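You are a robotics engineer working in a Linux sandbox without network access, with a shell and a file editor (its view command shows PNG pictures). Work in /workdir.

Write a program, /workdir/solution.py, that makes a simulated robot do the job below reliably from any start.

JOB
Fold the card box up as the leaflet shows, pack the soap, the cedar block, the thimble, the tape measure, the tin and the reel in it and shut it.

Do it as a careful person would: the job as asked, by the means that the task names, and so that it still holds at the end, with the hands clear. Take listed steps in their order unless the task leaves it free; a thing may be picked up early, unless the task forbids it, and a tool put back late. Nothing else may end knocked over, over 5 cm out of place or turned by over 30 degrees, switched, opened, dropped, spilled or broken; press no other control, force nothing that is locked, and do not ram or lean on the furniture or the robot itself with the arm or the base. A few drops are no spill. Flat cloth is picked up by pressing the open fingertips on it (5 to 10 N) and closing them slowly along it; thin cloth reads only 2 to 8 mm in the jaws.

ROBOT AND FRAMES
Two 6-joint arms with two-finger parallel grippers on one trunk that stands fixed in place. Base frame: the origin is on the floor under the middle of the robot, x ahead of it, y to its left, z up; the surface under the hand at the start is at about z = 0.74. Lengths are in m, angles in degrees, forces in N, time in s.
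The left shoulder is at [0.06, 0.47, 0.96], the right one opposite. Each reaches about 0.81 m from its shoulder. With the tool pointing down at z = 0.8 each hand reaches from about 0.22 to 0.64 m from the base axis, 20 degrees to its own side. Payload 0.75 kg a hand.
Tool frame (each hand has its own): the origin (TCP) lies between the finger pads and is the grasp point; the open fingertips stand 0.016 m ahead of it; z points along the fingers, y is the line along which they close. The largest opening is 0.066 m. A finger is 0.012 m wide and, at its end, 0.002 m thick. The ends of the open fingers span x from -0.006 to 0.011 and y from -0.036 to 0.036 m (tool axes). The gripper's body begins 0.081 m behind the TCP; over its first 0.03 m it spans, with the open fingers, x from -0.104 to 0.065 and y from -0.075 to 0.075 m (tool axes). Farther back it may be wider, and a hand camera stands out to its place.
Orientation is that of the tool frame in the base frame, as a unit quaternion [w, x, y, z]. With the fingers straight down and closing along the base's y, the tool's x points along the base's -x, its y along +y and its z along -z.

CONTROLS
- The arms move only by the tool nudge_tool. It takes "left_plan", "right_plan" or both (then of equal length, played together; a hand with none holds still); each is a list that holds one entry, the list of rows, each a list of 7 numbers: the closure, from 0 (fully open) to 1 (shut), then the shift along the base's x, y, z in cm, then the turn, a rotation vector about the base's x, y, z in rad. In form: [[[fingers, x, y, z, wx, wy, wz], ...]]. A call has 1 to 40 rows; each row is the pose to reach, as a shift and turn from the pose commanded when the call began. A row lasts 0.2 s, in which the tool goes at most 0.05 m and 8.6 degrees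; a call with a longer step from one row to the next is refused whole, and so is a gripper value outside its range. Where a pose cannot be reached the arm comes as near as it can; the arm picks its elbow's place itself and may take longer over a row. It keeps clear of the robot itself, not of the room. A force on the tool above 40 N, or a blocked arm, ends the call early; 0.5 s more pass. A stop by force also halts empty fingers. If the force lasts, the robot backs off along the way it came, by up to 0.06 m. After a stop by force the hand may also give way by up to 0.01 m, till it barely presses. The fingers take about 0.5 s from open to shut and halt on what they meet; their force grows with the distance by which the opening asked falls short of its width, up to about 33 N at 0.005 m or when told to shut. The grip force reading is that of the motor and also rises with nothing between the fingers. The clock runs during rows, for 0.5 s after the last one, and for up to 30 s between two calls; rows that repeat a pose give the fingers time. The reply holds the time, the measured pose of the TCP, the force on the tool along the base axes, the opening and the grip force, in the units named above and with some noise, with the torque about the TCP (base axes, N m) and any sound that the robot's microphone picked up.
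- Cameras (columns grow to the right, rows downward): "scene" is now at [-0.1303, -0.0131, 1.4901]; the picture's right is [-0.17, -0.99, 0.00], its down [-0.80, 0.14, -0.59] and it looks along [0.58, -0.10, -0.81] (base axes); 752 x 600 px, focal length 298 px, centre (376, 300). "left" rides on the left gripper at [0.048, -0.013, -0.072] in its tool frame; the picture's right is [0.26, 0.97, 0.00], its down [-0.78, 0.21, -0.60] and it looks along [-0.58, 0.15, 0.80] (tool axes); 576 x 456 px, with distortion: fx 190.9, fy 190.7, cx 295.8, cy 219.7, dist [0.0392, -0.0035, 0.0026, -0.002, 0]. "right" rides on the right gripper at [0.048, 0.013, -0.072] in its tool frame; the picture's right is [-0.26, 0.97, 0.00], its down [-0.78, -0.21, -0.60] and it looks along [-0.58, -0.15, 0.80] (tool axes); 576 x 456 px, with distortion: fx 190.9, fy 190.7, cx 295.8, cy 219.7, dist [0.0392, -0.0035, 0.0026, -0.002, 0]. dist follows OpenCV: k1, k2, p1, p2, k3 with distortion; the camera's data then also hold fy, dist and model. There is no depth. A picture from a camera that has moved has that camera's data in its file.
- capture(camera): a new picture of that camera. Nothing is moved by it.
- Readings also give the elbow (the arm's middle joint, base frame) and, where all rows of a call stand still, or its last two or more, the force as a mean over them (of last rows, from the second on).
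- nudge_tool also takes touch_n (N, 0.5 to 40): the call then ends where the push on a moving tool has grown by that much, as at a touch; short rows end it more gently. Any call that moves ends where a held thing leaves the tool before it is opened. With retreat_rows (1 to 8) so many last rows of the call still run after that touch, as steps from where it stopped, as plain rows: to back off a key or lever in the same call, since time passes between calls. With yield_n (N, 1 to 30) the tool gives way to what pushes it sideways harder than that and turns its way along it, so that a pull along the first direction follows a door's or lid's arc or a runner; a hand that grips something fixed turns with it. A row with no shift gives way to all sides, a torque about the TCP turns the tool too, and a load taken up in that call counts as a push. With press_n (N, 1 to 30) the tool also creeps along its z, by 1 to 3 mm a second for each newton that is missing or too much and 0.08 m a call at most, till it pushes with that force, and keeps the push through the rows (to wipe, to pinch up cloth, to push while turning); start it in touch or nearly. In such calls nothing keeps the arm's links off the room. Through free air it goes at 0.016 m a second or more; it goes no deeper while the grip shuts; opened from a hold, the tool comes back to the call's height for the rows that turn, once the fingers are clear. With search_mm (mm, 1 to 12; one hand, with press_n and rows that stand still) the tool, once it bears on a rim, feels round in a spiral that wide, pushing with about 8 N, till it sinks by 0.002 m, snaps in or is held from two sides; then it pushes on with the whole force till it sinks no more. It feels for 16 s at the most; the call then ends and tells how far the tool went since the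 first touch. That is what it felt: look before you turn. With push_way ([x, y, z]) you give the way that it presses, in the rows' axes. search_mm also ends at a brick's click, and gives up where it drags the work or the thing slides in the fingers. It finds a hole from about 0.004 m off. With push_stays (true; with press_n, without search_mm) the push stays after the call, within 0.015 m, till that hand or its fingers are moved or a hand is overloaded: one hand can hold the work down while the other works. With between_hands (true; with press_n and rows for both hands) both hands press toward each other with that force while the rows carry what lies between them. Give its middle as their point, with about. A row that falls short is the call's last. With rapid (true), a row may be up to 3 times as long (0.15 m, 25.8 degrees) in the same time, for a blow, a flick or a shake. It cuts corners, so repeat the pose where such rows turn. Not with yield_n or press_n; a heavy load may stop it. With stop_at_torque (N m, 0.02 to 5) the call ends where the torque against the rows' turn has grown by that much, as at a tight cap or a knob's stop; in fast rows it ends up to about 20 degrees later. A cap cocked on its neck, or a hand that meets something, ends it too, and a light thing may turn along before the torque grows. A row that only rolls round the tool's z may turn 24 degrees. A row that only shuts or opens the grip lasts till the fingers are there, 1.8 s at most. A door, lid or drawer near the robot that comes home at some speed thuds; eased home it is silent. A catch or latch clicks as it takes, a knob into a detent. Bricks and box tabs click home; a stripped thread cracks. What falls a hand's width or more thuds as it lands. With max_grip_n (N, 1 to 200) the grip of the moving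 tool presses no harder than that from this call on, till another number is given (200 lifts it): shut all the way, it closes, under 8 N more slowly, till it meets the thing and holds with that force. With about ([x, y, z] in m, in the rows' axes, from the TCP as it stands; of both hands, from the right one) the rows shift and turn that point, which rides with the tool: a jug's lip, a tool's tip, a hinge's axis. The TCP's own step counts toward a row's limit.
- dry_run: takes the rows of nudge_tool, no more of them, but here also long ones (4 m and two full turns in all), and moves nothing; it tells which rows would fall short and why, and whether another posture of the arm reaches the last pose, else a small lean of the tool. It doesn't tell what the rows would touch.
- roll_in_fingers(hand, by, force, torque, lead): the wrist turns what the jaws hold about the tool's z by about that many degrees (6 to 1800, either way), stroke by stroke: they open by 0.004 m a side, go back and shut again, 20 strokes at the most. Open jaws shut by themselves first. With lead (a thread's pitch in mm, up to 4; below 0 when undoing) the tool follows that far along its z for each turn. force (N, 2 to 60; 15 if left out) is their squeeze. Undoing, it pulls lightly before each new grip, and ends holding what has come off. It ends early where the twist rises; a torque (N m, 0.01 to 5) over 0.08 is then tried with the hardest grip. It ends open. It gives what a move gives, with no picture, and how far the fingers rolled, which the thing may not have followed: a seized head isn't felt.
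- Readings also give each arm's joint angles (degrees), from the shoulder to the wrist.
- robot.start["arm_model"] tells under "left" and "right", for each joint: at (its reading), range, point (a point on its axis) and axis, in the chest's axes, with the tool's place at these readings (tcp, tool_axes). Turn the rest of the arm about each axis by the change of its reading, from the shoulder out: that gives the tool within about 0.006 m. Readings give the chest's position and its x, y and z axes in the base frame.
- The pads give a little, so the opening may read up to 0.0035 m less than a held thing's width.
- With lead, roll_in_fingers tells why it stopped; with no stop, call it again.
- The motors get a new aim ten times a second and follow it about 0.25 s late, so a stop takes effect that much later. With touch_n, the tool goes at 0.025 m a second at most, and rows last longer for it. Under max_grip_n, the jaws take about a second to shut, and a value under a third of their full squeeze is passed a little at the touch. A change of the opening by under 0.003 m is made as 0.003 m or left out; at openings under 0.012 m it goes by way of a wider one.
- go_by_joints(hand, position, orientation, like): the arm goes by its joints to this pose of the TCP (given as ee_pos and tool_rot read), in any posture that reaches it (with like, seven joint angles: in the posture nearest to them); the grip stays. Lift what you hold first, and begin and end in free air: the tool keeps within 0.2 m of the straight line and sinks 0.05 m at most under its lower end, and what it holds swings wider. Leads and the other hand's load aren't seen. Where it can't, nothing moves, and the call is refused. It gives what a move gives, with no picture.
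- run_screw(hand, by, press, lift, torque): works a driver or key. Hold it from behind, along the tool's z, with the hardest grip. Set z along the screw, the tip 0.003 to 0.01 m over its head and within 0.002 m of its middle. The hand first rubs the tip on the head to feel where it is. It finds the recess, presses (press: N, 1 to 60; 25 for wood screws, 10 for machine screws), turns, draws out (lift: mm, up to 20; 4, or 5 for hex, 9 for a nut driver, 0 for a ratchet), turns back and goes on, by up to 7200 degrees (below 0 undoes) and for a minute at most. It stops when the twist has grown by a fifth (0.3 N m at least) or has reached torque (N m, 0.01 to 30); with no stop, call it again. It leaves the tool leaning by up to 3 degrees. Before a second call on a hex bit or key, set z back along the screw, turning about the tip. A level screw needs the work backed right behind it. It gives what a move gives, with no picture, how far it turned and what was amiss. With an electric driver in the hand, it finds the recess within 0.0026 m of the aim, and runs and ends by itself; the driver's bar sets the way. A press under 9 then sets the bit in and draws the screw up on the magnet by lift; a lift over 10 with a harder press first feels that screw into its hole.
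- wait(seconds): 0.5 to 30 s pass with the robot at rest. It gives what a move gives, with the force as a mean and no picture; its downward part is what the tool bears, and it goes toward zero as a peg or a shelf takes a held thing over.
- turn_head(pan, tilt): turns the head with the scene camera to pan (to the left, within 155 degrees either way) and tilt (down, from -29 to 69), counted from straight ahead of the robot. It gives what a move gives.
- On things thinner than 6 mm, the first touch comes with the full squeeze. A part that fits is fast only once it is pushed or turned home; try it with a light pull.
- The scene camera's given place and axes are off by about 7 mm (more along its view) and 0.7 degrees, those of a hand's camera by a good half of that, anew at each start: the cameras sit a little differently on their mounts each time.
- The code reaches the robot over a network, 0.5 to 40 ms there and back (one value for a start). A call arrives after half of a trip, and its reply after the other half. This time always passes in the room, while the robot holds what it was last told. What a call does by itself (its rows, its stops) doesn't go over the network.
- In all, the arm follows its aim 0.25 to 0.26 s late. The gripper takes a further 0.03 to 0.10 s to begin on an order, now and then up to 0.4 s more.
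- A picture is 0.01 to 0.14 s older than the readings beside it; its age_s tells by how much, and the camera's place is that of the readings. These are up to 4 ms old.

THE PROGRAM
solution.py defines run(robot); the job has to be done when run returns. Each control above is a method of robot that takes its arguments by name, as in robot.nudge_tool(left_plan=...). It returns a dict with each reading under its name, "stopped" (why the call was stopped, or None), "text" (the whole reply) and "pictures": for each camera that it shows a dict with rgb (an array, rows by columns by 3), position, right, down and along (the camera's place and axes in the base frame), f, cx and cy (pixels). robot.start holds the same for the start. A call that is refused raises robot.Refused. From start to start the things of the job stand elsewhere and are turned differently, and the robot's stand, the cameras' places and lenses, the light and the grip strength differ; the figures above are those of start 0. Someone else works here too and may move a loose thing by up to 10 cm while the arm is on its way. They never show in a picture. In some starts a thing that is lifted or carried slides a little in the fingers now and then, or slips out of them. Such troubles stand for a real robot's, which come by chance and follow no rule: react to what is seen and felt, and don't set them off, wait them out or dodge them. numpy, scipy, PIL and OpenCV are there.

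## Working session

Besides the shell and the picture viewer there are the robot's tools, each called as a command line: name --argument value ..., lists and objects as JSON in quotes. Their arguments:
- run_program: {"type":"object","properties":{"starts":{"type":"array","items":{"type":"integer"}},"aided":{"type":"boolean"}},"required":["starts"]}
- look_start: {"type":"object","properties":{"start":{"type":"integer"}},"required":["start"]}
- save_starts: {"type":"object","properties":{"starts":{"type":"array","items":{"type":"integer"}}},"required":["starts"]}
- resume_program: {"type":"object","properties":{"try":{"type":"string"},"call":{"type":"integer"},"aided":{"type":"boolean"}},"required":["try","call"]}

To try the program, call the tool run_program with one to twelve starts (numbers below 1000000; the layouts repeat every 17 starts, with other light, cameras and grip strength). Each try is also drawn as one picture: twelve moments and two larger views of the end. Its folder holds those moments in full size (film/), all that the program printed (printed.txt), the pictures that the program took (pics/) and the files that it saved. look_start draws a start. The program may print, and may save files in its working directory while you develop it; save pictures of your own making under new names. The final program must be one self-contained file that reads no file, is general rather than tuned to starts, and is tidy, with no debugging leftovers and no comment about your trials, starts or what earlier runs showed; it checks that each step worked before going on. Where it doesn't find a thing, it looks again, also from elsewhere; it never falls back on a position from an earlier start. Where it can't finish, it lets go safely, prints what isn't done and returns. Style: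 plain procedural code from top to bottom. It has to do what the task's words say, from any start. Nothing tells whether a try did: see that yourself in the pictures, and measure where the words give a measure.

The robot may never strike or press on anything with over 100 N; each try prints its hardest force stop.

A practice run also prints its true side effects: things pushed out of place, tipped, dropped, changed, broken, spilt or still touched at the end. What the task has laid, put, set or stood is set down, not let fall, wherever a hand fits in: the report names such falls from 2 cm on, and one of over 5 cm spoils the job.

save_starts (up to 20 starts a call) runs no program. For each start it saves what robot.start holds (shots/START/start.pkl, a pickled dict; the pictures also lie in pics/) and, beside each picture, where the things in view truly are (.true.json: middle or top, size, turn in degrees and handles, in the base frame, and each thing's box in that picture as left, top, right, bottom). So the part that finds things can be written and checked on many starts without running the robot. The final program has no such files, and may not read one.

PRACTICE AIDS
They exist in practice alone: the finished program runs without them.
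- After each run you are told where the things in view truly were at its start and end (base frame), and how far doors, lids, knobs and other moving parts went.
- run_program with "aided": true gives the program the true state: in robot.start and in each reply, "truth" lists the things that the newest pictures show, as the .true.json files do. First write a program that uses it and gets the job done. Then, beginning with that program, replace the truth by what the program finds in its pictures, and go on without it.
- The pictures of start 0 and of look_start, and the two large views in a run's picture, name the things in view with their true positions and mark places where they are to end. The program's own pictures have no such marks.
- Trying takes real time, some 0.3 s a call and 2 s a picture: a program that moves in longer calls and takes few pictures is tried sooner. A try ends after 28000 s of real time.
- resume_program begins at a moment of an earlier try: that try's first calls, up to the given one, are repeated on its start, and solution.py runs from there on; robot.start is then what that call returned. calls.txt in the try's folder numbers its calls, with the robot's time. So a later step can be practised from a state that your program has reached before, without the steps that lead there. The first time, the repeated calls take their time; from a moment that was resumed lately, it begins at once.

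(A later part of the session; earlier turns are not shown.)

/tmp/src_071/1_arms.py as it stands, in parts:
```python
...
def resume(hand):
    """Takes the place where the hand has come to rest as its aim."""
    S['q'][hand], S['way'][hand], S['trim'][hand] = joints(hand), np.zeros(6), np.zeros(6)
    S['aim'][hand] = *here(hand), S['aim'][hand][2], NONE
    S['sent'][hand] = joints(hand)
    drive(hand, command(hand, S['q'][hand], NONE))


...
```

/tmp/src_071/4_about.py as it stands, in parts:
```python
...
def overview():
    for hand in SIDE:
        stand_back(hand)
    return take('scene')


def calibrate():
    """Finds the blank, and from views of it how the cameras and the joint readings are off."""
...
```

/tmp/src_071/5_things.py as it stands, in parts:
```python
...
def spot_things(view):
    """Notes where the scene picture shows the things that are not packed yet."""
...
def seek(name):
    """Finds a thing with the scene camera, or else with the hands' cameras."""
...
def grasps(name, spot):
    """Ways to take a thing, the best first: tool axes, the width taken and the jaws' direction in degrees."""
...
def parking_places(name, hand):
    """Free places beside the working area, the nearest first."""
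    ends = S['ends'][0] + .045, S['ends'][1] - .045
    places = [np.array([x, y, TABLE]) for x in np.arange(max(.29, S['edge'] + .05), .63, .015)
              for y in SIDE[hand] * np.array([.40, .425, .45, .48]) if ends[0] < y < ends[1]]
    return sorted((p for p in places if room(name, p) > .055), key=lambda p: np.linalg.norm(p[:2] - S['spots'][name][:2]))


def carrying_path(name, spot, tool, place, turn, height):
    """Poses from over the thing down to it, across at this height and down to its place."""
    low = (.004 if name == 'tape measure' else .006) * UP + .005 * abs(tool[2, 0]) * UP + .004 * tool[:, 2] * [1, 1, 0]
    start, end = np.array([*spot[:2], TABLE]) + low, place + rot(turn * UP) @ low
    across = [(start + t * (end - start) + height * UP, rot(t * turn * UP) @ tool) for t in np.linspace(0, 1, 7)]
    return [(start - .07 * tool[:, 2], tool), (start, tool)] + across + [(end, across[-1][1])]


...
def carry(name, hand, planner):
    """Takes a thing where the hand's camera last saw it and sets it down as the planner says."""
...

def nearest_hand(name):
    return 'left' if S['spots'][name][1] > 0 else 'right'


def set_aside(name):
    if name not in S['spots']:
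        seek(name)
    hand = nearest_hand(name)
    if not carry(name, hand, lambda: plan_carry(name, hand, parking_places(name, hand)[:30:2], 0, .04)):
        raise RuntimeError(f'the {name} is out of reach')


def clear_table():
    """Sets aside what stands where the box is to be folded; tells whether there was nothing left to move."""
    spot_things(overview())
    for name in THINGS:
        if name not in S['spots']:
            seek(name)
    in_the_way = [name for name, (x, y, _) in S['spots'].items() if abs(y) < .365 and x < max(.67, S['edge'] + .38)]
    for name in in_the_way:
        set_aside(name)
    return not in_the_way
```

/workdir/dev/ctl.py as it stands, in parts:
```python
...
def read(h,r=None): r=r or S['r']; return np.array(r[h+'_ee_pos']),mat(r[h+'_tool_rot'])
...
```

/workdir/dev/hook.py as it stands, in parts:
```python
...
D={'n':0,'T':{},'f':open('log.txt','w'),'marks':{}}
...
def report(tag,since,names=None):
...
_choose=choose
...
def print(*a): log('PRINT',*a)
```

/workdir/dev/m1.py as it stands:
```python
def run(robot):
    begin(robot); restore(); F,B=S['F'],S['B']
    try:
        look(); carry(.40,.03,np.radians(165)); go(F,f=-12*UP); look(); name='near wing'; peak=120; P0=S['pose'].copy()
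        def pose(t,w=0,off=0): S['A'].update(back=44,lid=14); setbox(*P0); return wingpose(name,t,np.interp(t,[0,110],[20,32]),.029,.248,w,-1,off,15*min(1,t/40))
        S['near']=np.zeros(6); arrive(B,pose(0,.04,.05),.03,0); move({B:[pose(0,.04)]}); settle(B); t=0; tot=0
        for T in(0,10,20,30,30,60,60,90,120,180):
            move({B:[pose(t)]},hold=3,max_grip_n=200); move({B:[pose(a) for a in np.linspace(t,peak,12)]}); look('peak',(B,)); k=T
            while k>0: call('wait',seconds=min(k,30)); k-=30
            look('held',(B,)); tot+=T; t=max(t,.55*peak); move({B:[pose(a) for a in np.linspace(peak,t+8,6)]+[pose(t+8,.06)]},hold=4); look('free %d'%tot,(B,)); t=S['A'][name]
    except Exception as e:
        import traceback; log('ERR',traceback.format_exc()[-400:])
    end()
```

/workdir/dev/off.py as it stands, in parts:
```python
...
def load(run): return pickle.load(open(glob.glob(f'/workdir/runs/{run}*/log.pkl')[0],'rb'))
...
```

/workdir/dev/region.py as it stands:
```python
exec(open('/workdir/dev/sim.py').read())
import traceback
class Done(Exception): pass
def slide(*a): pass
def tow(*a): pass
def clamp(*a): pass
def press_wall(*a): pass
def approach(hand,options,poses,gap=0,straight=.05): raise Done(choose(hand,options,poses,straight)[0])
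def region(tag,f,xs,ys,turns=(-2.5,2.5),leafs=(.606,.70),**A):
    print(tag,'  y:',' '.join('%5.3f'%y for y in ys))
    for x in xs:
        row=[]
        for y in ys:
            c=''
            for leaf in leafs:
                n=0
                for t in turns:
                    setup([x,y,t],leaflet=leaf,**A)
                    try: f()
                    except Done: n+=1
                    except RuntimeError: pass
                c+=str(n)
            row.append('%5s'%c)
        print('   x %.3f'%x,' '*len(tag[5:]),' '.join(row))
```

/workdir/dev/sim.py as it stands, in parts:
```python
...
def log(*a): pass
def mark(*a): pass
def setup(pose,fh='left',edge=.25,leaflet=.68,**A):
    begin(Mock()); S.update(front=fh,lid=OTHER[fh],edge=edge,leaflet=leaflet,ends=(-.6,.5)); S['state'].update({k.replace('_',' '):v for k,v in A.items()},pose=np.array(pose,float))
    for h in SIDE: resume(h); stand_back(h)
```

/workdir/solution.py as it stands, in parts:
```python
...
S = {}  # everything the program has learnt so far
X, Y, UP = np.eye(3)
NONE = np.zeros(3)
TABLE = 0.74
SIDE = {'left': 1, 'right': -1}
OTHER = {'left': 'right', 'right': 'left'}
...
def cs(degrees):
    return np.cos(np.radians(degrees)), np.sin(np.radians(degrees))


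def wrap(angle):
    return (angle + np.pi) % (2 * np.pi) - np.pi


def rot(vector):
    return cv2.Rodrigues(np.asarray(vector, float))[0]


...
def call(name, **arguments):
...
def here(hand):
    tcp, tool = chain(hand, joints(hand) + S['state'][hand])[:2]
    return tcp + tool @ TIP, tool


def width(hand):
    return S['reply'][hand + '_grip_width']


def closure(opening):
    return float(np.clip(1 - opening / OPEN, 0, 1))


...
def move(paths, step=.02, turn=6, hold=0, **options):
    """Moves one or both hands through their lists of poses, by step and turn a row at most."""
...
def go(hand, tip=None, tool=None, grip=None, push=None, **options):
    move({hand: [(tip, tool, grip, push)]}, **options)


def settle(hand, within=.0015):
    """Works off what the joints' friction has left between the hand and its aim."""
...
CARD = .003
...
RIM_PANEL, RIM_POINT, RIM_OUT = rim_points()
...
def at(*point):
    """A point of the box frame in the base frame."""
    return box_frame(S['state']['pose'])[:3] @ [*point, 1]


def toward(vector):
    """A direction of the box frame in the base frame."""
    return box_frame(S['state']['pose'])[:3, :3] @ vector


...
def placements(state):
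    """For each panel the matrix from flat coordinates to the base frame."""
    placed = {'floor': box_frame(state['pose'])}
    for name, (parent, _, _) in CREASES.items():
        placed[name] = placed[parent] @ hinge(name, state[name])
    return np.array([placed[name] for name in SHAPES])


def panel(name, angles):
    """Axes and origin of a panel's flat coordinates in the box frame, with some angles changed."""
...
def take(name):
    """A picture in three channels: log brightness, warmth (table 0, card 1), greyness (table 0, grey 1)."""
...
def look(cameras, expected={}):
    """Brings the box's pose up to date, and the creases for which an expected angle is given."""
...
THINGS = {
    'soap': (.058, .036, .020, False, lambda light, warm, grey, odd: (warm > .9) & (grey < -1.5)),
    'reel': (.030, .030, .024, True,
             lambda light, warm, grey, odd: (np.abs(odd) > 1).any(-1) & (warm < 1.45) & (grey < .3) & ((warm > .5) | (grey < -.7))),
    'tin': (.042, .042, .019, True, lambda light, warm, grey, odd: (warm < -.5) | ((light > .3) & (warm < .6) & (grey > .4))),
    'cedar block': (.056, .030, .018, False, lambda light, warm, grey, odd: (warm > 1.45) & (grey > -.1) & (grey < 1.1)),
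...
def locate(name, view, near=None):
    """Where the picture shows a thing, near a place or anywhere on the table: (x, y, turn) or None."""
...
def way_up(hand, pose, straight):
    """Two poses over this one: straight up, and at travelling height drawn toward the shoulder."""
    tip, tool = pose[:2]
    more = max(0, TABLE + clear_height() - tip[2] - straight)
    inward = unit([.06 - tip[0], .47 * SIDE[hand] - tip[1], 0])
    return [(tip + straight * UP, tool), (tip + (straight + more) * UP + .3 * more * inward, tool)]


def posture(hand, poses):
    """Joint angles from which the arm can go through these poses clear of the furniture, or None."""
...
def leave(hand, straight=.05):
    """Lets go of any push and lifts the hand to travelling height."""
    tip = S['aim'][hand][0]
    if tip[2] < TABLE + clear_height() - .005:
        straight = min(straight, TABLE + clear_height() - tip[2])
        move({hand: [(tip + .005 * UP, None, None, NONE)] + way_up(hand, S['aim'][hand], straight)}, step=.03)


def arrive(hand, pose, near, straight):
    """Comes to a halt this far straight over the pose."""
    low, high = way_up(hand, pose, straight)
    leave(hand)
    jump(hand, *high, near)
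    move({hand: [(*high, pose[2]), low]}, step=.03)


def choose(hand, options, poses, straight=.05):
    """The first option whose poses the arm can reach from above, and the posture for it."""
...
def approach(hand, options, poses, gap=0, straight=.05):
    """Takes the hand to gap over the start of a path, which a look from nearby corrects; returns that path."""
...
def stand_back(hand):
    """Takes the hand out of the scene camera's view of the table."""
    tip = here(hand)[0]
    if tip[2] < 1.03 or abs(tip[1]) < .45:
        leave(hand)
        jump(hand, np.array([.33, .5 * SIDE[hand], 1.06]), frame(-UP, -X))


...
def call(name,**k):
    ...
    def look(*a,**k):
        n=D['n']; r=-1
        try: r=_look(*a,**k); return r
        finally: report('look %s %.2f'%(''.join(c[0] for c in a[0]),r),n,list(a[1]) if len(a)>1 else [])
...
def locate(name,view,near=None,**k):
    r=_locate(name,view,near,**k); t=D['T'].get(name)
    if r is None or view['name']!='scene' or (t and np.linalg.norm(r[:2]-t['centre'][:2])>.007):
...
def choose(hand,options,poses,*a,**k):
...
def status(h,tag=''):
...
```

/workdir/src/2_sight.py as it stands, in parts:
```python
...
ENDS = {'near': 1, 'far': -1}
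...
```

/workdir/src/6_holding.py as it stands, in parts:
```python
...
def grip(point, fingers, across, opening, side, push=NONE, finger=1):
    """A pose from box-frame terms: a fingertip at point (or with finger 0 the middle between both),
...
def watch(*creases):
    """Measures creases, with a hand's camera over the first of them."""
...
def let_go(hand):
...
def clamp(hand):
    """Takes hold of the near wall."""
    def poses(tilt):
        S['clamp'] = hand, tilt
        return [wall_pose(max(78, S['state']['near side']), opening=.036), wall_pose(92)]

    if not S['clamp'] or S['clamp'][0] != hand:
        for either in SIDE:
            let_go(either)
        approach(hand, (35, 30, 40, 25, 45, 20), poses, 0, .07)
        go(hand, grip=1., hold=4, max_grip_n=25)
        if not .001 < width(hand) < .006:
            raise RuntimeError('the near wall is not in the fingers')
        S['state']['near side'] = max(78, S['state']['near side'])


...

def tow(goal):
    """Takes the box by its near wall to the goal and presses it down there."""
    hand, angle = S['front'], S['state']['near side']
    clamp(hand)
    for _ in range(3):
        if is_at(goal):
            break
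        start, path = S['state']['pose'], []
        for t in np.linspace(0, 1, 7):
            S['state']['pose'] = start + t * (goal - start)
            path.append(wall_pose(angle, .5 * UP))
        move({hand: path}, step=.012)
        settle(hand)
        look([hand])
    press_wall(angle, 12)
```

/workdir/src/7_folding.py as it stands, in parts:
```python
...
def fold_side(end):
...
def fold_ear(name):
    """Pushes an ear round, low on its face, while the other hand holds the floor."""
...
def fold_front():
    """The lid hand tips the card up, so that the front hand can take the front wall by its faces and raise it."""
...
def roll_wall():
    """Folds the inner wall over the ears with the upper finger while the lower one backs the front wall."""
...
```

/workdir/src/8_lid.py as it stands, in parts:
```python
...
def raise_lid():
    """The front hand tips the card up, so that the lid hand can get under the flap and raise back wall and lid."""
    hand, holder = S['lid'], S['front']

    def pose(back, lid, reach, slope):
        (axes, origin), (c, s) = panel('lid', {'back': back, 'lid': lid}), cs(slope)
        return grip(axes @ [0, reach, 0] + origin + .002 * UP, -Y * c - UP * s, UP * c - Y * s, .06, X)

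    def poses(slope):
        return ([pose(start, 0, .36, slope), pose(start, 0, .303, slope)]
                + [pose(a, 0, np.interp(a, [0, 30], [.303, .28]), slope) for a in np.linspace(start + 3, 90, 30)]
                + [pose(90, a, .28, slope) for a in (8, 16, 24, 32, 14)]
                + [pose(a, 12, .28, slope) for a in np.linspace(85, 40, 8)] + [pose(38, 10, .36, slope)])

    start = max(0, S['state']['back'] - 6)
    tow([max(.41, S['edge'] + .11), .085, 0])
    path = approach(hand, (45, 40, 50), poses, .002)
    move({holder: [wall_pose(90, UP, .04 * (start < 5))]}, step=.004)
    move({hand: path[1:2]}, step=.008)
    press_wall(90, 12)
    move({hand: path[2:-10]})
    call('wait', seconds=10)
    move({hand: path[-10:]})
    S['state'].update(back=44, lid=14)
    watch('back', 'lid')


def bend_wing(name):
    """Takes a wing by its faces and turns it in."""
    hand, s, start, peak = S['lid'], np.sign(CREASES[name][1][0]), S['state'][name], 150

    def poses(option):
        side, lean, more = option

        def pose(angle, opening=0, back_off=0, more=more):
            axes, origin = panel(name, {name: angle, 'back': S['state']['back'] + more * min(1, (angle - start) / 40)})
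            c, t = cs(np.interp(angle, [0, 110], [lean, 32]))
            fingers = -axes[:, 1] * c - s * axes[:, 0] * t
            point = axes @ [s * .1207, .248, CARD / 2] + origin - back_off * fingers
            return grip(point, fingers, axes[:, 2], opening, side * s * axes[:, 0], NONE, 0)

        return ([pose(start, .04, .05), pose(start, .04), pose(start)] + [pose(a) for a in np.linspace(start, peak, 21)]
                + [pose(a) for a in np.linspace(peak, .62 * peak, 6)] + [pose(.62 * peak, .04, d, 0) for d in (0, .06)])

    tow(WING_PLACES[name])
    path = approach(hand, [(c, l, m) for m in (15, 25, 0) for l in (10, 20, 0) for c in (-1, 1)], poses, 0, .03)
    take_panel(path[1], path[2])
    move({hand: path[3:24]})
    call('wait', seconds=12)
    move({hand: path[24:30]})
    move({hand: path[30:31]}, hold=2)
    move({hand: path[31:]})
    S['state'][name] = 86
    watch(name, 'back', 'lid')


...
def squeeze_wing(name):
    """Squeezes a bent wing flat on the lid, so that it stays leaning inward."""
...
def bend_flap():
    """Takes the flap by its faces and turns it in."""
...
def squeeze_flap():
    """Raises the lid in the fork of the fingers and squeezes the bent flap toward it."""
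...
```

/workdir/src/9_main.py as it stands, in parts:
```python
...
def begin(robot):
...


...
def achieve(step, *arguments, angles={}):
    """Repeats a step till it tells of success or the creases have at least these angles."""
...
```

```bash
cd /workdir; cat > /tmp/r3.py <<'E'
src=open('/workdir/dev/region.py').read(); exec(src)
WING_PLACES=SQUEEZE_PLACES={'near wing':0,'far wing':0}; FLAP_PLACE=0
def reg(tag,f,xs,ys,turns,leaf=.66,**A):
    print(tag,'turns',turns)
    for x in xs:
        for y in ys:
            c=[]
            for t in turns:
                setup([x,y,t],leaflet=leaf,front=90,top=82,inner=98,near_side=90,far_side=90,**A)
                try: f()
                except Done as d: c.append(str(d.args[0]).replace(' ',''))
                except RuntimeError: c.append('.')
            print('   x %.3f y %.2f'%(x,y),' '.join('%12s'%k for k in c))
xs=(.41,.44); ys=(.0,.03); T=(-27,-24,-21,-18,-15,0,3)
for w in('near','far'):
    reg(w+' bend',lambda:bend_wing(w+' wing'),xs,ys,T,back=44,lid=14)
    reg(w+' squeeze',lambda:squeeze_wing(w+' wing'),xs,ys,T,back=44,lid=13,near_wing=86,far_wing=86)
reg('flap',bend_flap,xs,ys,T,back=44,lid=13,flap=-8)
reg('flap2',squeeze_flap,xs,ys,T,back=28,lid=14,flap=60)
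E
OMP_NUM_THREADS=1 python3 /tmp/r3.py
```

```text
near bend turns (-27, -24, -21, -18, -15, 0, 3)
   x 0.410 y 0.00   (-1,10,15)   (-1,10,15)   (-1,10,15)   (-1,10,15)   (-1,20,15)     (1,10,0)     (1,10,0)
   x 0.410 y 0.03   (-1,10,15)   (-1,10,15)   (-1,10,15)   (-1,10,15)   (-1,10,15)   (-1,10,15)     (1,10,0)
   x 0.440 y 0.00   (-1,10,15)   (-1,10,15)   (-1,10,15)   (-1,20,15)   (-1,20,15)     (1,10,0)     (1,10,0)
   x 0.440 y 0.03   (-1,10,15)   (-1,10,15)   (-1,10,15)   (-1,10,15)   (-1,10,15)   (-1,10,15)     (1,10,0)
near squeeze turns (-27, -24, -21, -18, -15, 0, 3)
   x 0.410 y 0.00      (-1,28)      (-1,28)      (-1,28)      (-1,28)            .       (1,35)      (-1,20)
   x 0.410 y 0.03      (-1,28)      (-1,28)      (-1,28)      (-1,28)      (-1,31)      (-1,35)      (-1,40)
   x 0.440 y 0.00      (-1,28)      (-1,28)      (-1,28)      (-1,35)            .      (-1,20)      (-1,20)
   x 0.440 y 0.03      (-1,28)      (-1,28)      (-1,28)      (-1,31)      (-1,40)      (-1,40)      (-1,20)
far bend turns (-27, -24, -21, -18, -15, 0, 3)
   x 0.410 y 0.00   (-1,10,15)   (-1,10,15)   (-1,10,15)   (-1,10,15)   (-1,10,15)    (-1,10,0)    (-1,10,0)
   x 0.410 y 0.03   (-1,10,15)   (-1,10,15)   (-1,10,15)    (-1,0,15)    (-1,0,15)    (-1,10,0)     (-1,0,0)
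   x 0.440 y 0.00   (-1,10,15)   (-1,10,15)   (-1,10,15)    (-1,0,15)    (-1,10,0)     (-1,0,0)            .
   x 0.440 y 0.03    (-1,0,15)    (-1,10,0)    (-1,10,0)    (-1,10,0)    (-1,10,0)            .            .
far squeeze turns (-27, -24, -21, -18, -15, 0, 3)
   x 0.410 y 0.00      (-1,28)      (-1,28)      (-1,28)      (-1,28)      (-1,28)      (-1,28)      (-1,28)
   x 0.410 y 0.03      (-1,28)      (-1,28)      (-1,28)      (-1,28)      (-1,28)      (-1,28)      (-1,28)
   x 0.440 y 0.00      (-1,28)      (-1,28)      (-1,28)      (-1,28)      (-1,28)      (-1,28)      (-1,28)
   x 0.440 y 0.03      (-1,28)      (-1,28)      (-1,28)      (-1,28)      (-1,28)      (-1,28)      (-1,25)
flap turns (-27, -24, -21, -18, -15, 0, 3)
   x 0.410 y 0.00   (-1,20,35)   (-1,20,35)   (-1,30,35)   (-1,10,35)   (-1,10,35)   (-1,20,35)   (-1,20,35)
   x 0.410 y 0.03   (-1,20,35)   (-1,20,35)   (-1,30,35)   (-1,30,35)   (-1,10,35)   (-1,20,35)   (-1,20,35)
   x 0.440 y 0.00   (-1,20,35)   (-1,30,35)   (-1,30,35)   (-1,10,35)   (-1,10,35)   (-1,20,35)   (-1,20,35)
   x 0.440 y 0.03   (-1,20,35)    (1,20,35)   (-1,30,35)   (-1,10,35)   (-1,10,35)   (-1,20,35)   (-1,20,35)
flap2 turns (-27, -24, -21, -18, -15, 0, 3)
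   x 0.410 y 0.00          -10            0            0            0            0            0            0
   x 0.410 y 0.03          -10          -10            0            0            0            0            0
   x 0.440 y 0.00            0            0            0            0            0            0            0
   x 0.440 y 0.03          -10            0            0            0            0            0            0
```

```bash
cd /workdir; for r in 063 064 065 066; do echo == $r; cat runs/$r*/log.txt | sed -E 's/front 90; top 80; inner 99; //; s/n[SBF]+E? [0-9]+\??; ?//g; s/f[SBF]+E? [0-9]+\??;? ?//g' | cut -c1-150 | head -34; done
```

```text
== 063
612  | back 27; lid 32?; flap 90; nW 98; fW 95?; | 0.4068 0.0238 169.7 0.741 0
   chose (45, 1)
616  l tip [ -1.2 -79.7  46.1] err [-1.2 -0.2  0.1] F [ 2.8 -0.8 18.6] w 0.0122
619 braced | front 90; top 81; inner 98; back 27?; lid 15?; flap 90; nW 98?; fW 95?; | 0.4068 0.0237 169.7 0.741 0
   chose ((20, 40, 70), 1)
624 back up | front 90; top 82; inner 98; back 83; lid 24; flap 90; nW 98; fW 97; | 0.4068 0.0240 169.7 0.742 0
625  r tip [  1.4 -12.5 109.2] err [1.4 0.  3.6] F [1.4 3.4 1.7] w 0.04
628 shut | front 90; top 82; inner 98; back 90; lid 58; flap 90; nW 98; fW 97; | 0.4069 0.0240 169.8 0.741 0
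632 free | front 90; top 82; inner 97; back 90; lid 58; flap 90; nW 98; fW 97; | 0.4071 0.0230 169.6 0.741 0
633  r tip [  1.7 -21.4  84.8] err [ 1.7 -1.5  1.5] F [1.9 3.5 1.6] w 0.04
635 landed | front 90; top 82; inner 97; back 90; lid 72; flap 90; nW 98; fW 97; | 0.4071 0.0229 169.5 0.741 0
MARK landed 635
636  l tip [ -1.  -65.8  64.9] err [-1.   0.2  1.9] F [ 2.6 -1.9  0.8] w 0.0
638 steered | front 90; top 82; inner 97; back 90; lid 72; flap 106; nW 98; fW 97; | 0.4071 0.0229 169.5 0.741 0
639  r tip [ -0.6 -21.3  78.2] err [-0.6  0.2  0.5] F [3.4 4.8 3.2] w 0.04
639  l tip [ -0.4 -64.5  64.9] err [-0.4  1.6  1.9] F [ 2.4 -2.6  0.3] w 0.0
641 in | front 90; top 82; inner 97; back 90; lid 76; flap 107; nW 98; fW 97; | 0.4081 0.0199 169.4 0.741 0
642  r tip [  0.7 -22.9  74.3] err [ 0.7 -0.4  0.3] F [1.9 4.6 1.9] w 0.04
642  l tip [  1.2 -67.1  64.9] err [-0.5  1.7  1.9] F [ 1.9 -2.   0.1] w 0.0
644 in | front 90; top 82; inner 97; back 90; lid 78; flap 102; nW 98; fW 97; | 0.4083 0.0176 169.6 0.741 0
MARK in 645
646  r tip [  0.8 -25.7  70.7] err [ 0.8 -2.1  2.3] F [1.4 3.1 2. ] w 0.04
648 press | front 90; top 82; inner 97; back 90; lid 80; flap 96; nW 98; fW 97; | 0.4083 0.0176 169.7 0.741 0
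649  r tip [  0.3 -26.3  59.2] err [ 0.3 -1.4  2.3] F [1.8 3.6 1.3] w 0.04
651 press | front 90; top 82; inner 97; back 90; lid 86; flap 93; nW 98; fW 97; | 0.4082 0.0174 169.6 0.741 0
652  r tip [  0.3 -23.3  48.8] err [ 0.3  1.9 -4.3] F [0.9 2.9 2. ] w 0.04
654 press | front 90; top 82; inner 97; back 90; lid 92; flap 90; nW 98; fW 97; | 0.4081 0.0150 169.6 0.741 0
655  r tip [  1.7 -23.   48.5] err [ 1.7  2.1 -4.6] F [-2.1 -5.9  4.9] w 0.04
657 press | front 90; top 82; inner 97; back 90; lid 93; flap 89; nW 98; fW 97; | 0.4063 0.0130 169.7 0.741 0
658  r tip [  1.2 -22.5  48.4] err [ 1.2  2.6 -4.7] F [-2.5 -4.9  8.5] w 0.04
660 press | front 90; top 82; inner 97; back 89; lid 94; flap 87; nW 98; fW 97; | 0.4054 0.0112 169.8 0.741 0
MARK pressed 660
665 shut | front 90; top 82; inner 97; back 82; lid 63; flap 90; nW 98; fW 97; | 0.4050 0.0130 170.0 0.741 0
670 end | front 90; top 82; inner 97; back 81; lid 62; flap 90; nW 98; fW 97; | 0.4051 0.0132 170.1 0.741 0
== 064
663  | front 90; top 82; inner 97; back 89; lid 94; flap 87; nW 98; fW 97; | 0.4054 0.0111 169.8 0.741 0
664  r tip [  0.8 -22.9  48. ] err [ 1.4  4.2 -5.1] F [-3.2 -8.7 13.5] w 0.04
666 hard | front 90; top 82; inner 97; back 88; lid 95; flap 86; nW 98; fW 97; | 0.4049 0.0110 169.9 0.741 0
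667  r tip [  0.4 -23.   48. ] err [ 1.5  4.4 -5.1] F [-3.3 -9.1 16.7] w 0.04
669 hard | front 90; top 82; inner 97; back 88; lid 95; flap 86; nW 97; fW 97; | 0.4049 0.0110 169.9 0.741 0
673 light | front 90; top 82; inner 97; back 88; lid 94; flap 86; nW 97; fW 96; | 0.4043 0.0100 169.8 0.741 0
689 held | front 90; top 82; inner 97; back 87; lid 90; flap 89; nW 97; fW 96; | 0.4042 0.0100 169.8 0.741 0
692 up | front 90; top 82; inner 97; back 87; lid 90; flap 89; nW 97; fW 96; | 0.4042 0.0100 169.8 0.741 0
697 free | front 90; top 82; inner 97; back 87; lid 90; flap 89; nW 97; fW 96; | 0.4043 0.0101 169.8 0.741 0
701 free | front 90; top 82; inner 97; back 87; lid 90; flap 89; nW 97; fW 96; | 0.4043 0.0101 169.8 0.741 0
== 065
663  | front 90; top 82; inner 97; back 89; lid 94; flap 87; nW 98; fW 97; | 0.4054 0.0111 169.8 0.741 0
666 hard | front 90; top 82; inner 97; back 88; lid 95; flap 86; nW 98; fW 97; | 0.4049 0.0104 170.0 0.741 0
669 held 0 | front 90; top 82; inner 97; back 88; lid 94; flap 86; nW 97; fW 97; | 0.4049 0.0105 170.0 0.741 0
670  r tip [ -0.9 -26.2  70.4] err [ 0.2  1.6 -0.7] F [ 0.5 -0.8 -0.4] w 0.04
672 up | front 90; top 82; inner 97; back 87; lid 84; flap 92; nW 97; fW 97; | 0.4050 0.0108 170.0 0.741 0
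676 held 1 | front 90; top 82; inner 97; back -272; lid 94; flap 90; nW 97; fW 96; | 0.4033 0.0081 169.9 0.741 0
677  r tip [ -2.9 -28.9  69.3] err [-0.8  1.5 -1.7] F [ 0.6  1.2 -1.9] w 0.04
679 up | front 90; top 82; inner 97; back 87; lid 85; flap 91; nW 97; fW 96; | 0.4031 0.0078 169.9 0.741 0
683 held 1 | front 90; top 82; inner 97; back -272; lid 94; flap 90; nW 97; fW 96; | 0.4019 0.0051 169.9 0.741 0
684  r tip [ -3.8 -32.3  68.3] err [-0.7  1.3 -2.8] F [-0.3  1.5 -2.1] w 0.04
686 up | front 90; top 82; inner 97; back 87; lid 85; flap 91; nW 97; fW 96; | 0.4019 0.0052 170.0 0.741 0
691 held 2 | front 90; top 82; inner 97; back -272; lid 94; flap 89; nW 97; fW 96; | 0.4010 0.0041 170.0 0.741 0
692  r tip [ -3.9 -32.6  68.1] err [-0.1  2.2 -3. ] F [ 0.5 -0.3 -1.8] w 0.04
694 up | front 90; top 82; inner 97; back 87; lid 86; flap 91; nW 97; fW 96; | 0.3999 0.0030 169.9 0.741 0
699 held 2 | front 90; top 82; inner 97; back -272; lid 94; flap 89; nW 97; fW 96; | 0.3979 0.0004 169.9 0.741 0
700  r tip [ -6.6 -37.3  67.5] err [-0.4  1.7 -3.6] F [-1.1  0.6 -2.2] w 0.04
702 up | front 90; top 82; inner 97; back 87; lid 86; flap 91; nW 97; fW 96; | 0.3980 0.0001 169.9 0.741 0
709 held 4 | front 90; top 82; inner 97; back -272; lid 94; flap 88; nW 97; fW 96; | 0.3959 -0.0029 169.9 0.741 0
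710  r tip [ -7.7 -41.7  68.8] err [-0.1  0.8 -2.3] F [ 0.2  0.2 -0.8] w 0.04
712 up | front 90; top 82; inner 97; back 87; lid 86; flap 91; nW 97; fW 96; | 0.3960 -0.0039 169.9 0.741 0
719 held 4 | front 90; top 82; inner 97; back -271; lid 94; flap 88; nW 97; fW 96; | 0.3942 -0.0063 169.5 0.741 0
720  r tip [ -8.5 -45.   66.6] err [-0.1  1.3 -4.5] F [ 1.5  0.4 -1.5] w 0.04
722 up | front 90; top 82; inner 97; back 87; lid 87; flap 91; nW 97?; fW 96; | 0.3931 -0.0071 169.8 0.742 0
== 066
663  | front 90; top 82; inner 97; back 89; lid 94; flap 87; nW 98; fW 97; | 0.4054 0.0111 169.8 0.741 0
667 up15 6 0 | front 90; top 82; inner 97; back 87; lid 87; flap 91; nW 98; fW 97; | 0.4040 0.0100 169.8 0.741 0
669  r tip [ -1.8 -28.5  85.3] err [ 0.  -0.1  0.3] F [ 0.2 -0.2 -1.6] w 0.04
671 up32 | front 90; top 82; inner 97; back 86; lid 78; flap 90; nW 98; fW 97; | 0.4041 0.0101 169.9 0.741 0
STOP 672 stopped in row 9 (right hand): the force on the tool passed its limit at 44 N (the readings are from after the stop); the commanded pose is n
   ! 672 stopped in row 9 (right hand): the force on the tool passed its limit at 44 N (the readings are from after the stop); the commanded pose is n
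675 up15 30 0 | front 89; top 94; inner 85; back 88; lid 77; flap 92; nW 98; fW 97; | 0.4061 0.0135 169.5 0.741 0
677  r tip [ -3.3 -29.9  99.4] err [-3.1 -5.3 14.3] F [ 0.6  0.7 -0.5] w 0.04
679 up32 | front 89; top 94; inner 85; back 85; lid 72; flap 90; nW 98; fW 97; | 0.4067 0.0152 169.1 0.741 0
684 up15 6 1 | front 89; top 94; inner 85; back 86; lid 79; flap 90; nW 97; fW 96; | 0.4062 0.0149 168.9 0.741 0
686  r tip [ -2.8 -27.7  98.9] err [-2.8 -4.5 13.8] F [ 1.1 -0.3 -1.6] w 0.04
688 up32 | front 89; top 94; inner 85; back 85; lid 72; flap 90; nW 97; fW 96; | 0.4063 0.0153 168.9 0.741 0
694 up15 6 2 | front 89; top 94; inner 85; back 86; lid 78; flap 90; nW 97; fW 96; | 0.4078 0.0178 168.4 0.741 0
696  r tip [ -2.  -23.9  99.7] err [-3.  -3.8 14.6] F [ 0.4  0.8 -2.1] w 0.04
698 up32 | front 89; top 94; inner 85; back 85; lid 72; flap 90; nW 97; fW 96; | 0.4076 0.0182 168.5 0.741 0
706 up15 6 4 | front 89; top 94; inner 85; back 86; lid 79; flap 90; nW 97; fW 96; | 0.4073 0.0173 168.4 0.741 0
708  r tip [ -3.2 -26.1 100.3] err [-3.9 -5.4 15.2] F [-0.7 -0.  -1.9] w 0.04
710 up32 | front 89; top 94; inner 85; back 85; lid 71; flap 90; nW 97; fW 96; | 0.4077 0.0182 168.2 0.741 0
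722 up15 6 8 | front 89; top 94; inner 85; back 86; lid 80; flap 89; nW 97; fW 96; | 0.4093 0.0210 168.1 0.741 0
724  r tip [ -1.9 -21.8  98.3] err [-4.  -5.2 13.2] F [-1.2  0.8 -1.1] w 0.04
726 up32 | front 89; top 94; inner 85; back 86; lid 80; flap 89; nW 97; fW 96; | 0.4093 0.0210 168.1 0.741 0
```

```bash
cd /workdir; tail -22 runs/064*/solution.py 2>/dev/null | cut -c1-250; ls runs/064*; python3 - <<'E'
p='src/8_lid.py'; s=open(p).read()
import re
s=re.sub(r"tow\((WING_PLACES\[name\]|SQUEEZE_PLACES\[name\]|FLAP_PLACE)\)","tow(.42, .015, -22)",s)
s=s.replace("tow([max(.41, S['edge'] + .11), .085, 0])","tow(.41, .085, 0)")
s=s.replace("    S['state'][name] = 86\n    watch(name, 'back', 'lid')","    S['state'][name] = 86\n    watch(name, 'back', 'lid', 'flap')")
open(p,'w').write(s)

p='src/6_holding.py'; s=open(p).read()
s=s.replace('''def tow(goal):
    """Takes the box by its near wall to the goal and presses it down there."""
    hand, angle = S['front'], S['state']['near side']
''','''def tow(x, y, turn):
    """Takes the box by its near wall to this pose, or as near as the table's edge lets it, and presses it down."""
    hand, angle, goal = S['front'], 90, np.array([max(x, S['edge'] + .11), y, turn])
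''').replace('''        for either in SIDE:
            let_go(either)
        approach''','''        for either in SIDE:
            let_go(either)
        stand_back(OTHER[hand])
        approach''')
open(p,'w').write(s)

p='src/5_things.py'; s=open(p).read()
a=s.index('def carrying_path('); b=s.index('def nearest_hand(')
s=s[:a]+'''def route(start, end):
    """Points from over start to over end, as low as the box lets a thing and the hand pass."""
    rim = np.einsum('nij,nj->ni', placements(S['state'])[RIM_PANEL, :3], RIM_POINT)
    points = np.linspace(start, end, 12)
    relief = np.interp(np.abs(rim[:, 1] - points[:, 1:2]), [.06, .08, .13, .2], [0, .07, .07, .3])
    points[:, 2] = np.maximum(TABLE + .03, (rim[:, 2] + .015 - relief).max(1))
    return points


def carrying_path(name, tool, turn, points, place):
    """Poses from over the thing down to it, along the points and down to its place."""
    low = (.004 if name == 'tape measure' else .006) * UP + .005 * abs(tool[2, 0]) * UP + .004 * tool[:, 2] * [1, 1, 0]
    start, turns = np.array([*points[0, :2], TABLE]) + low, [rot(t * turn * UP) for t in np.linspace(0, 1, len(points))]
    across = [(point + turned @ low, turned @ tool) for point, turned in zip(points, turns)]
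    return [(start - .07 * tool[:, 2], tool), (start, tool)] + across + [(place + turns[-1] @ low, across[-1][1])]


def plan_carry(name, hand, places, line, fits=None):
    """A path to one of the places, where the thing lies along line (degrees), with the width taken and
    the arm's posture, or None.  If fits is given, it has to approve of the hand's axes at the place."""
    spot = np.array([*S['spots'][name][:2], TABLE])
    routes = [route(spot, place) for place in places]
    for tool, span, angle in grasps(name, S['spots'][name]):
        lengthwise = span > THINGS[name][1]
        if (fits and lengthwise) or posture(hand, carrying_path(name, tool, 0, spot[None] + .03 * UP, spot)) is None:
            continue
        aligned = wrap(2 * np.radians(line + 90 * (not lengthwise) - angle)) / 2
        for turn in [aligned, aligned - np.pi * np.sign(aligned)] + ([] if fits else [0, .6, -.6, 1.2, -1.2]):
            if fits and not fits(rot(turn * UP) @ tool):
                continue
            for points, place in zip(routes, places):
                path = carrying_path(name, tool, turn, points, place)
                near = posture(hand, way_up(hand, path[0], .02)[::-1] + path + way_up(hand, path[-1], .06))
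                if near is not None:
                    return path, span, near
    return None


def pick(name, hand, planner):
    """Takes a thing where the hand's camera last saw it and brings it over its place; returns the tip's place there."""
    plan = planner()
    for _ in range(4):
        if plan is None:
            return None
        expected, (path, span, near) = S['spots'][name], plan
        arrive(hand, (*path[0], closure(span + .026)), near, .02)
        spot = locate(name, take(hand), expected)
        if spot is None:
            del S['spots'][name]
            raise RuntimeError(f'the {name} is not where it was seen')
        S['spots'][name] = spot
        plan = planner()
        if plan and np.linalg.norm(spot[:2] - expected[:2]) < .02 and np.abs(plan[2] - near).max() < .5:
            break
    else:
        raise RuntimeError(f'the {name} is not seen twice at one place')
    path, span, _ = plan
    move({hand: [path[0], (path[1][0] - .02 * path[1][1][:, 2],)]}, step=.015)
    settle(hand)
    go(hand, path[1][0], step=.008)
    go(hand, grip=1., hold=2, max_grip_n=10)
    del S['spots'][name]
    if not -.007 < width(hand) - span < .008:
        raise RuntimeError(f'the {name} is not in the fingers')
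    S['holding'] = hand
    move({hand: path[2:-1]}, loaded=True)
    return path[-1][0]


def put(name, hand, tip):
    """Sets down what the hand holds."""
    move({hand: [(np.array([*tip[:2], S['aim'][hand][0][2]]),), (tip + .024 * UP,)]}, step=.012, loaded=True)
    settle(hand)
    if width(hand) < THINGS[name][1] - .008:
        raise RuntimeError(f'the {name} has slipped out')
    go(hand, tip, push=-1.5 * UP, step=.004, hold=1)
    status(hand, 'put ' + name)
    go(hand, grip=closure(width(hand) + .011), push=NONE, hold=2)
    S['holding'] = None
    leave(hand, .06)


'''+s[b:]
a=s.index("    if not carry(name, hand, lambda"); b=s.index('def clear_table')
s=s[:a]+'''    tip = pick(name, hand, lambda: plan_carry(name, hand, parking_places(name, hand)[:30:2], 0))
    if tip is None:
        raise RuntimeError(f'the {name} is out of reach')
    put(name, hand, tip)
    S['spots'][name] = np.array([*tip[:2], 0])


'''+s[b:]
open(p,'w').write(s)

p='src/8_lid.py'; s=open(p).read()
s+='''# ---------------------------------------------------------------- packing and shutting

# each thing's place along the box's x, and the side of the robot on which its row lies
SLOTS = {'soap': (-.051, 'left'), 'reel': (.009, 'left'), 'tin': (.059, 'left'),
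         'cedar block': (-.051, 'right'), 'tape measure': (.013, 'right'), 'thimble': (.065, 'right')}


def pack(name):
    """Lays a thing in its place in the box, clear of where wings and flap will come."""
    x, row = SLOTS[name]
    slot = x, -.023 if row == S['front'] else .034, CARD

    def fits(tool):
        lean = -tool[:, 2] @ toward(X)
        return abs(lean) < .36 and abs(x + .047 * lean) < .074

    if name not in S['spots']:
        seek(name)
    hand, planned = nearest_hand(name), at(*slot)
    line = np.degrees(np.arctan2(*toward(X)[1::-1]))
    stand_back(OTHER[hand])
    tip = pick(name, hand, lambda: plan_carry(name, hand, [planned], line, fits))
    if tip is None:
        return set_aside(name)
    look([hand])
    put(name, hand, tip + at(*slot) - planned)
    S['packed'].append(name)
    return True


def shut_lid():
    """The lid hand brings the lid over while the front hand first braces the box and then steers the flap in.
    The lid is held down till the creases have set."""
    hand, helper = S['lid'], S['front']

    def finger(y, z, slope, opening, push=NONE):
        c, s = cs(slope)
        return grip(np.array([0, y, z]), Y * c - UP * s, -Y * s - UP * c, opening, X, push)

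    def braces(slope):
        return [finger(-.088, .056, slope, .01), finger(-.076, .056, slope, .01), finger(-.076, .0495, slope, .01),
                finger(-.076, .0495, slope, .01, -16 * UP)]

    def pose(option, back, lid, reach, push, down=0, gap=0):
        axes, origin = panel('lid', {'back': back, 'lid': lid})
        c, s = cs(np.interp(back + lid, [37, 110, 180], option[0]))
        return grip(axes @ [0, .1297 + reach, -.002 - gap] + origin, -Y * c - UP * s, X, .04, (UP * c - Y * s) * option[1],
                    axes[:, 2] * push - down * UP, 0)

    def poses(option):
        back, lid = S['state']['back'], S['state']['lid']
        start = pose(option, back, lid, .135, 0, gap=.015)
        return ([(start[0] + toward(.08 * Y) * (back + lid < 100), *start[1:]), start]
                + [pose(option, a, min(lid + 8, 66), .135, 1) for a in np.linspace(back, 84, 7)]
                + [pose(option, 84, a, np.interp(a, [30, 85], [.135, .105]), 1.5) for a in np.linspace(min(lid + 12, 66), 68, 15)]
                + [pose(option, 86, 94, .11, 1, 9)])

    move({helper: approach(helper, (45, 52, 38), braces, 0, .07)[1:]}, step=.004)
    option = choose(hand, [(slopes, side) for slopes in ((20, 40, 70), (25, 50, 70), (15, 30, 60), (35, 55, 70)) for side in (1, -1)], poses, .1)[0]
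    path = approach(hand, [option], poses, 0, .1)
    move({hand: path[:9]})
    move({hand: path[9:-1]}, step=.008)
    S['state'].update(back=89, lid=58)
    go(helper, push=NONE)
    move({helper: [finger(-.1, .064, 40, 0)]}, step=.006, hold=2)
    look(SIDE, ['lid'])
    move({hand: [pose(option, 86, 78, .11, 2)]}, step=.004)
    status(hand, 'landed')
    move({helper: [finger(-.08, .063, 40, 0), finger(-.066, .063, 40, 0, 1.5 * Y)]}, step=.003)
    move({hand: [pose(option, 86, 83, .11, 2)]}, step=.003, hold=2)
    status(hand, 'steered')
    move({helper: [finger(-.11, .066, 40, 0)]}, step=.01)
    move({hand: [pose(option, 86, 92, .11, 1)]}, step=.004, hold=2)
    status(hand, 'down')
    if here(hand)[0][2] > S['aim'][hand][0][2] + .012:
        raise RuntimeError('the lid has caught on the walls')
    move({hand: path[-1:]}, step=.004)
    S['state'].update(back=89, lid=92)
    for _ in range(16):
        call('wait', seconds=30)
    status(hand, 'held')
    leave(hand, .08)
    stand_back(hand)
    look([helper], ['lid', 'back'])


'''
open(p,'w').write(s)
E
```

```text
    move({B:[pose(86,78,.11,f=2)]},step=.004); status(B); look('landed',(B,F)); mark('landed')
    move({F:[finger(-.08,.063),finger(-.066,.063)[:3]+(V(0,1.5,0),)]},step=.003); status(F); look('steered',(B,F))
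    for l in(81,83):
        move({B:[pose(86,l,.11,f=2)]},step=.003); status(B); status(F); look('in',(B,F))
    move({F:[finger(-.11,.066)]},step=.01)
    mark('in')
    for l,d in((86,0),(92,0),(94,4),(94,9),(94,15)):
        move({B:[pose(86,l,.11,0,1,d)]},step=.004,hold=2); status(B); look('press',(B,F))
        if np.linalg.norm(here(B)[0]-S['aim'][B][0])>.02: raise ValueError('jam')
    mark('pressed'); call('wait',seconds=10); leave(B,.08); look('shut'); leave(F); call('wait',seconds=10); look('end')
def run(robot):
    begin(robot); restore(); F,B=S['F'],S['B']
    try:
        look(); p=S['aim'][B][0].copy()
        for f in(25,30):
            go(B,f=-f*UP,hold=3); status(B); look('hard',(B,F))
        go(B,f=-4*UP); go(B,p+.005*UP); look('light',(B,F))
        for i in range(14): call('wait',seconds=30)
        look('held',(B,F)); go(B,p+.03*UP,f=NONE); look('up',(B,F)); go(B,p+.1*UP+V(0,.05,0)); go(B,p+.16*UP+V(0,.2,0)); look('free'); call('wait',seconds=30); look('free')
    except Exception as e:
        import traceback; log('ERR',traceback.format_exc()[-400:])
    end()
calls.txt
film
film.png
log.pkl
log.txt
pics
printed.txt
solution.py
```

```bash
cd /workdir; sed -i 's/pose(option, 86, 94, .11, 1, 9)/pose(option, 86, 93, .11, 1, 6)/' src/8_lid.py
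cat > dev/seat.py <<'E'
def snap(tag,hand=None):
    n=D['n']; call('capture',camera='scene'); call('capture',camera=hand or S['lid']); report(tag,n,['front','top','inner']); status(S['front'],'clicks %d'%S['clicks'])
def seat_tabs():
    hand=S['front']; S['clicks']=0
    def pose(z,roll,opening,press):
        c,s=cs(roll); return grip(np.array([0,-.078,z]),-UP*c-Y*s,Y*c-UP*s,opening,X,-press*UP,0)
    def rise(z,roll):
        move({hand:[(None,None,None,NONE)]}); go(hand,grip=1.,hold=1,max_grip_n=5); move({hand:[pose(z,roll,0,-6)]},step=.004,hold=1); move({hand:[pose(z,roll,0,0)]})
    def shear():
        rise(.022,-5); go(hand,grip=1.,hold=3,max_grip_n=200); snap('shear0'); move({hand:[pose(.022,9,0,12)]},turn=3,hold=3); snap('shear')
    def stroke(g,f):
        rise(.026,0); go(hand,grip=1.,hold=2,max_grip_n=g); move({hand:[pose(.022,0,0,f)]},hold=5); snap('stroke %d'%g)
    snap('squeezed'); mark('squeezed')
    L=[shear,lambda:stroke(12,25),lambda:stroke(18,33)]
    for f in (L if S['edge']>.245 else L[1:]+L[:1]):
        try: f()
        except RuntimeError as e: log('exc',e)
        if S['clicks']: return True
    raise ValueError('no click')
E
cat > dev/x.py <<'E'
def job():
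    for e in ENDS: achieve(fold_side,e,angles={e+' side':69}); mark(e)
    for n in('near back ear','far back ear','near front ear','far front ear'): achieve(fold_ear,n,angles={n:70})
    mark('ears'); achieve(fold_front,angles={'front':35}); mark('front')
    achieve(roll_wall,angles={'front':80}); mark('rolled'); job2()
def job2():
    achieve(raise_lid,angles={'back':30}); mark('lid')
    for e in ENDS: achieve(bend_wing,e+' wing',angles={e+' wing':70}); achieve(squeeze_wing,e+' wing',angles={e+' wing':92})
    mark('wings'); achieve(bend_flap,angles={'flap':45}); achieve(squeeze_flap,angles={'flap':82}); mark('flap')
    tow(.40,0,0); let_go(S['front']); spot_things(overview()); mark('towed')
    for n in SLOTS: achieve(pack,n)
    overview(); mark('packed'); achieve(shut_lid,angles={'lid':84,'back':83}); overview()
def run(robot):
    begin(robot); t=time.time()
    try:
        calibrate(); report('calibrated',0); achieve(clear_table); mark('clear'); job()
    except Exception: log(traceback.format_exc()[-300:])
    log(time.time()-t)
E
cat > /tmp/m1.py <<'E'
exec(open('/workdir/dev/sim.py').read())
import collections,traceback
rng=np.random.default_rng(int(sys.argv[1])); C=collections.Counter(); _choose=choose; picks=collections.defaultdict(collections.Counter)
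def choose(h,o,p,*a):
    r=_choose(h,o,p,*a)
    if len(o)>1: picks[p.__qualname__.split('.')[0]+' '+cur][r[0]]+=1
    return r
def look(c,e=()):
    S['state'].update({k:S['state'][k]+rng.normal()*3 for k in e})
    if traceback.extract_stack()[-2].name in('slide','tow'): S['state']['pose']=S['state']['pose']+rng.uniform(-1,1,3)*[.0069,.012,2.9]
_w=width
def width(h):
    N=[f.name for f in traceback.extract_stack()]
    return .062 if 'crack' in N else .009 if N[-2]=='roll_wall' else THINGS[NAME][1] if N[-2] in('pick','put') else _w(h)
def seat_tabs(): return True
def locate(name,view,near=None): return S['spots'][name]
_pick=pick
def pick(name,*a):
    global NAME; NAME=name; return _pick(name,*a)
LAY=pickle.load(open('/tmp/lay.pkl','rb'))
for st,(pose,front,edge,leaf) in LAY.items():
    setup(pose,front,edge,leaf); t0=time.time()
    T=json.load(open(glob.glob(f'/workdir/shots/{st}/pics/*scene.true.json')[0])); T=T if isinstance(T,list) else T.get('things',T)
    S['spots']={t['name']:np.array([*t['centre'][:2],t['yaw']]) for t in T if t['name'] in THINGS}; S['ends']=(-.58,.52)
    for k in SIDE: S['state'][k]=rng.normal(size=6)*np.radians([.6,.3,.3,2.5,2,3])
    for h in SIDE: resume(h)
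    try:
        cur='clear'; n=0
        for name,(x,y,_) in list(S['spots'].items()):
            if abs(y)<.365 and x<max(.67,edge+.38): set_aside(name); n+=1
        for e in ENDS: cur=e; fold_side(e)
        for k in('near back ear','far back ear','near front ear','far front ear'): cur=k; fold_ear(k)
        cur='front'; fold_front(); cur='roll'; roll_wall(); cur='lid'; raise_lid()
        for e in ENDS: cur=e; bend_wing(e+' wing'); squeeze_wing(e+' wing')
        cur='flap'; bend_flap(); S['state']['back']=27; squeeze_flap(); cur='tow'; tow(.40,0,0); let_go(S['front']); m=0
        for k in SLOTS:
            cur=k
            if not pack(k):
                m+=1
                if not pack(k): raise RuntimeError('not packed')
        cur='shut'; overview(); shut_lid()
        print(st,'ok %.0f s %d calls'%(S['robot'].t,S['robot'].calls),n,m,'cpu %.0f'%(time.time()-t0))
    except RuntimeError as e: print(st,cur,e,[f.name for f in traceback.extract_tb(e.__traceback__)[1:]],S['state']['pose'],edge,leaf)
for k,v in picks.items(): print(k,dict(v))
E
OMP_NUM_THREADS=1 python3 /tmp/m1.py 1
```

```text
0 flap a joint of the right arm is at its end ['bend_flap', 'watch', 'leave', 'move', 'command'] [  0.425   0.017 -23.391] 0.24300000000000005 0.6420000000000003
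1 near the right hand finds no way to reach its work ['squeeze_wing', 'approach', 'choose', 'choose'] [  0.418   0.02  -21.108] 0.24900000000000005 0.6690000000000005
2 shut the lid has caught on the walls ['shut_lid'] [ 0.404 -0.003  0.821] 0.23400000000000004 0.6750000000000005
3 soap not packed [] [ 0.395 -0.003 -2.357] 0.25200000000000006 0.6540000000000004
4 clear a joint of the left arm is at its end ['set_aside', 'pick', 'pick', 'move', 'command'] [ 0.472  0.015 -4.509] 0.23700000000000004 0.6780000000000004
5 flap the right hand finds no way to reach its work ['bend_flap', 'approach', 'choose', 'choose'] [  0.414   0.007 -23.293] 0.22500000000000003 0.6270000000000004
6 flap a joint of the left arm is at its end ['bend_flap', 'watch', 'leave', 'move', 'command'] [  0.418   0.018 -22.009] 0.2790000000000001 0.6660000000000004
7 flap the right hand finds no way to reach its work ['bend_flap', 'approach', 'choose', 'choose'] [  0.414   0.005 -23.682] 0.24600000000000005 0.6840000000000004
8 flap a joint of the right arm is at its end ['bend_flap', 'watch', 'leave', 'move', 'command'] [  0.424   0.01  -21.265] 0.2760000000000001 0.7110000000000005
9 clear the cedar block is not in the fingers ['set_aside', 'pick', 'pick'] [ 0.479 -0.014 -8.602] 0.3240000000000001 0.7290000000000005
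10 flap the right hand finds no way to reach its work ['bend_flap', 'approach', 'choose', 'choose'] [  0.426   0.025 -20.753] 0.24000000000000005 0.6630000000000005
11 flap the left hand finds no way to reach its work ['squeeze_flap', 'approach', 'choose', 'choose'] [  0.416   0.011 -22.671] 0.2730000000000001 0.7170000000000005
12 near the right hand finds no way to reach its work ['squeeze_wing', 'approach', 'choose', 'choose'] [  0.425   0.02  -23.735] 0.2910000000000001 0.7170000000000005
13 flap the right hand finds no way to reach its work ['squeeze_flap', 'approach', 'choose', 'choose'] [  0.414   0.004 -24.64 ] 0.23700000000000004 0.6990000000000005
14 flap a joint of the right arm is at its end ['bend_flap', 'watch', 'leave', 'move', 'command'] [  0.427   0.025 -24.048] 0.22500000000000003 0.6090000000000004
15 shut the lid has caught on the walls ['shut_lid'] [0.398 0.005 2.043] 0.21000000000000002 0.6060000000000003
16 far the right hand cannot reach [ 0.447 -0.135  1.036] ['bend_wing', 'watch', 'leave', 'move', 'solve'] [  0.421   0.019 -23.047] 0.21600000000000003 0.6300000000000003
pin near {25: 30, 40: 15}
crack near {0: 15}
sweep near {0: 12, 10: 2, 5: 1}
pin far {25: 30, 40: 15}
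crack far {0: 15}
sweep far {20: 8, 15: 3, 25: 3, 10: 1}
pin near back ear {25: 30, 40: 15}
fold_ear near back ear {35: 11, 30: 2, 40: 2}
fold_ear far back ear {30: 15}
pin near front ear {40: 15}
fold_ear near front ear {35: 9, 30: 6}
fold_ear far front ear {30: 14, 15: 1}
clamp front {25: 10, 40: 2, 30: 2, 35: 1}
roll_wall roll {40: 15}
clamp lid {35: 15}
raise_lid lid {45: 15}
bend_wing near {(-1, 10, 15): 12, (-1, 20, 15): 3}
squeeze_wing near {(-1, 28): 11, (-1, 23): 1, (-1, 25): 1}
bend_wing far {(-1, 10, 0): 6, (-1, 10, 15): 5, (-1, 0, 15): 2}
squeeze_wing far {(-1, 28): 12}
bend_flap flap {(-1, 30, 35): 4, (-1, 20, 35): 4, (-1, 40, 35): 1}
squeeze_flap flap {-10: 3}
shut_lid shut {45: 2, ((20, 40, 70), 1): 2}
pin front {25: 4}
```

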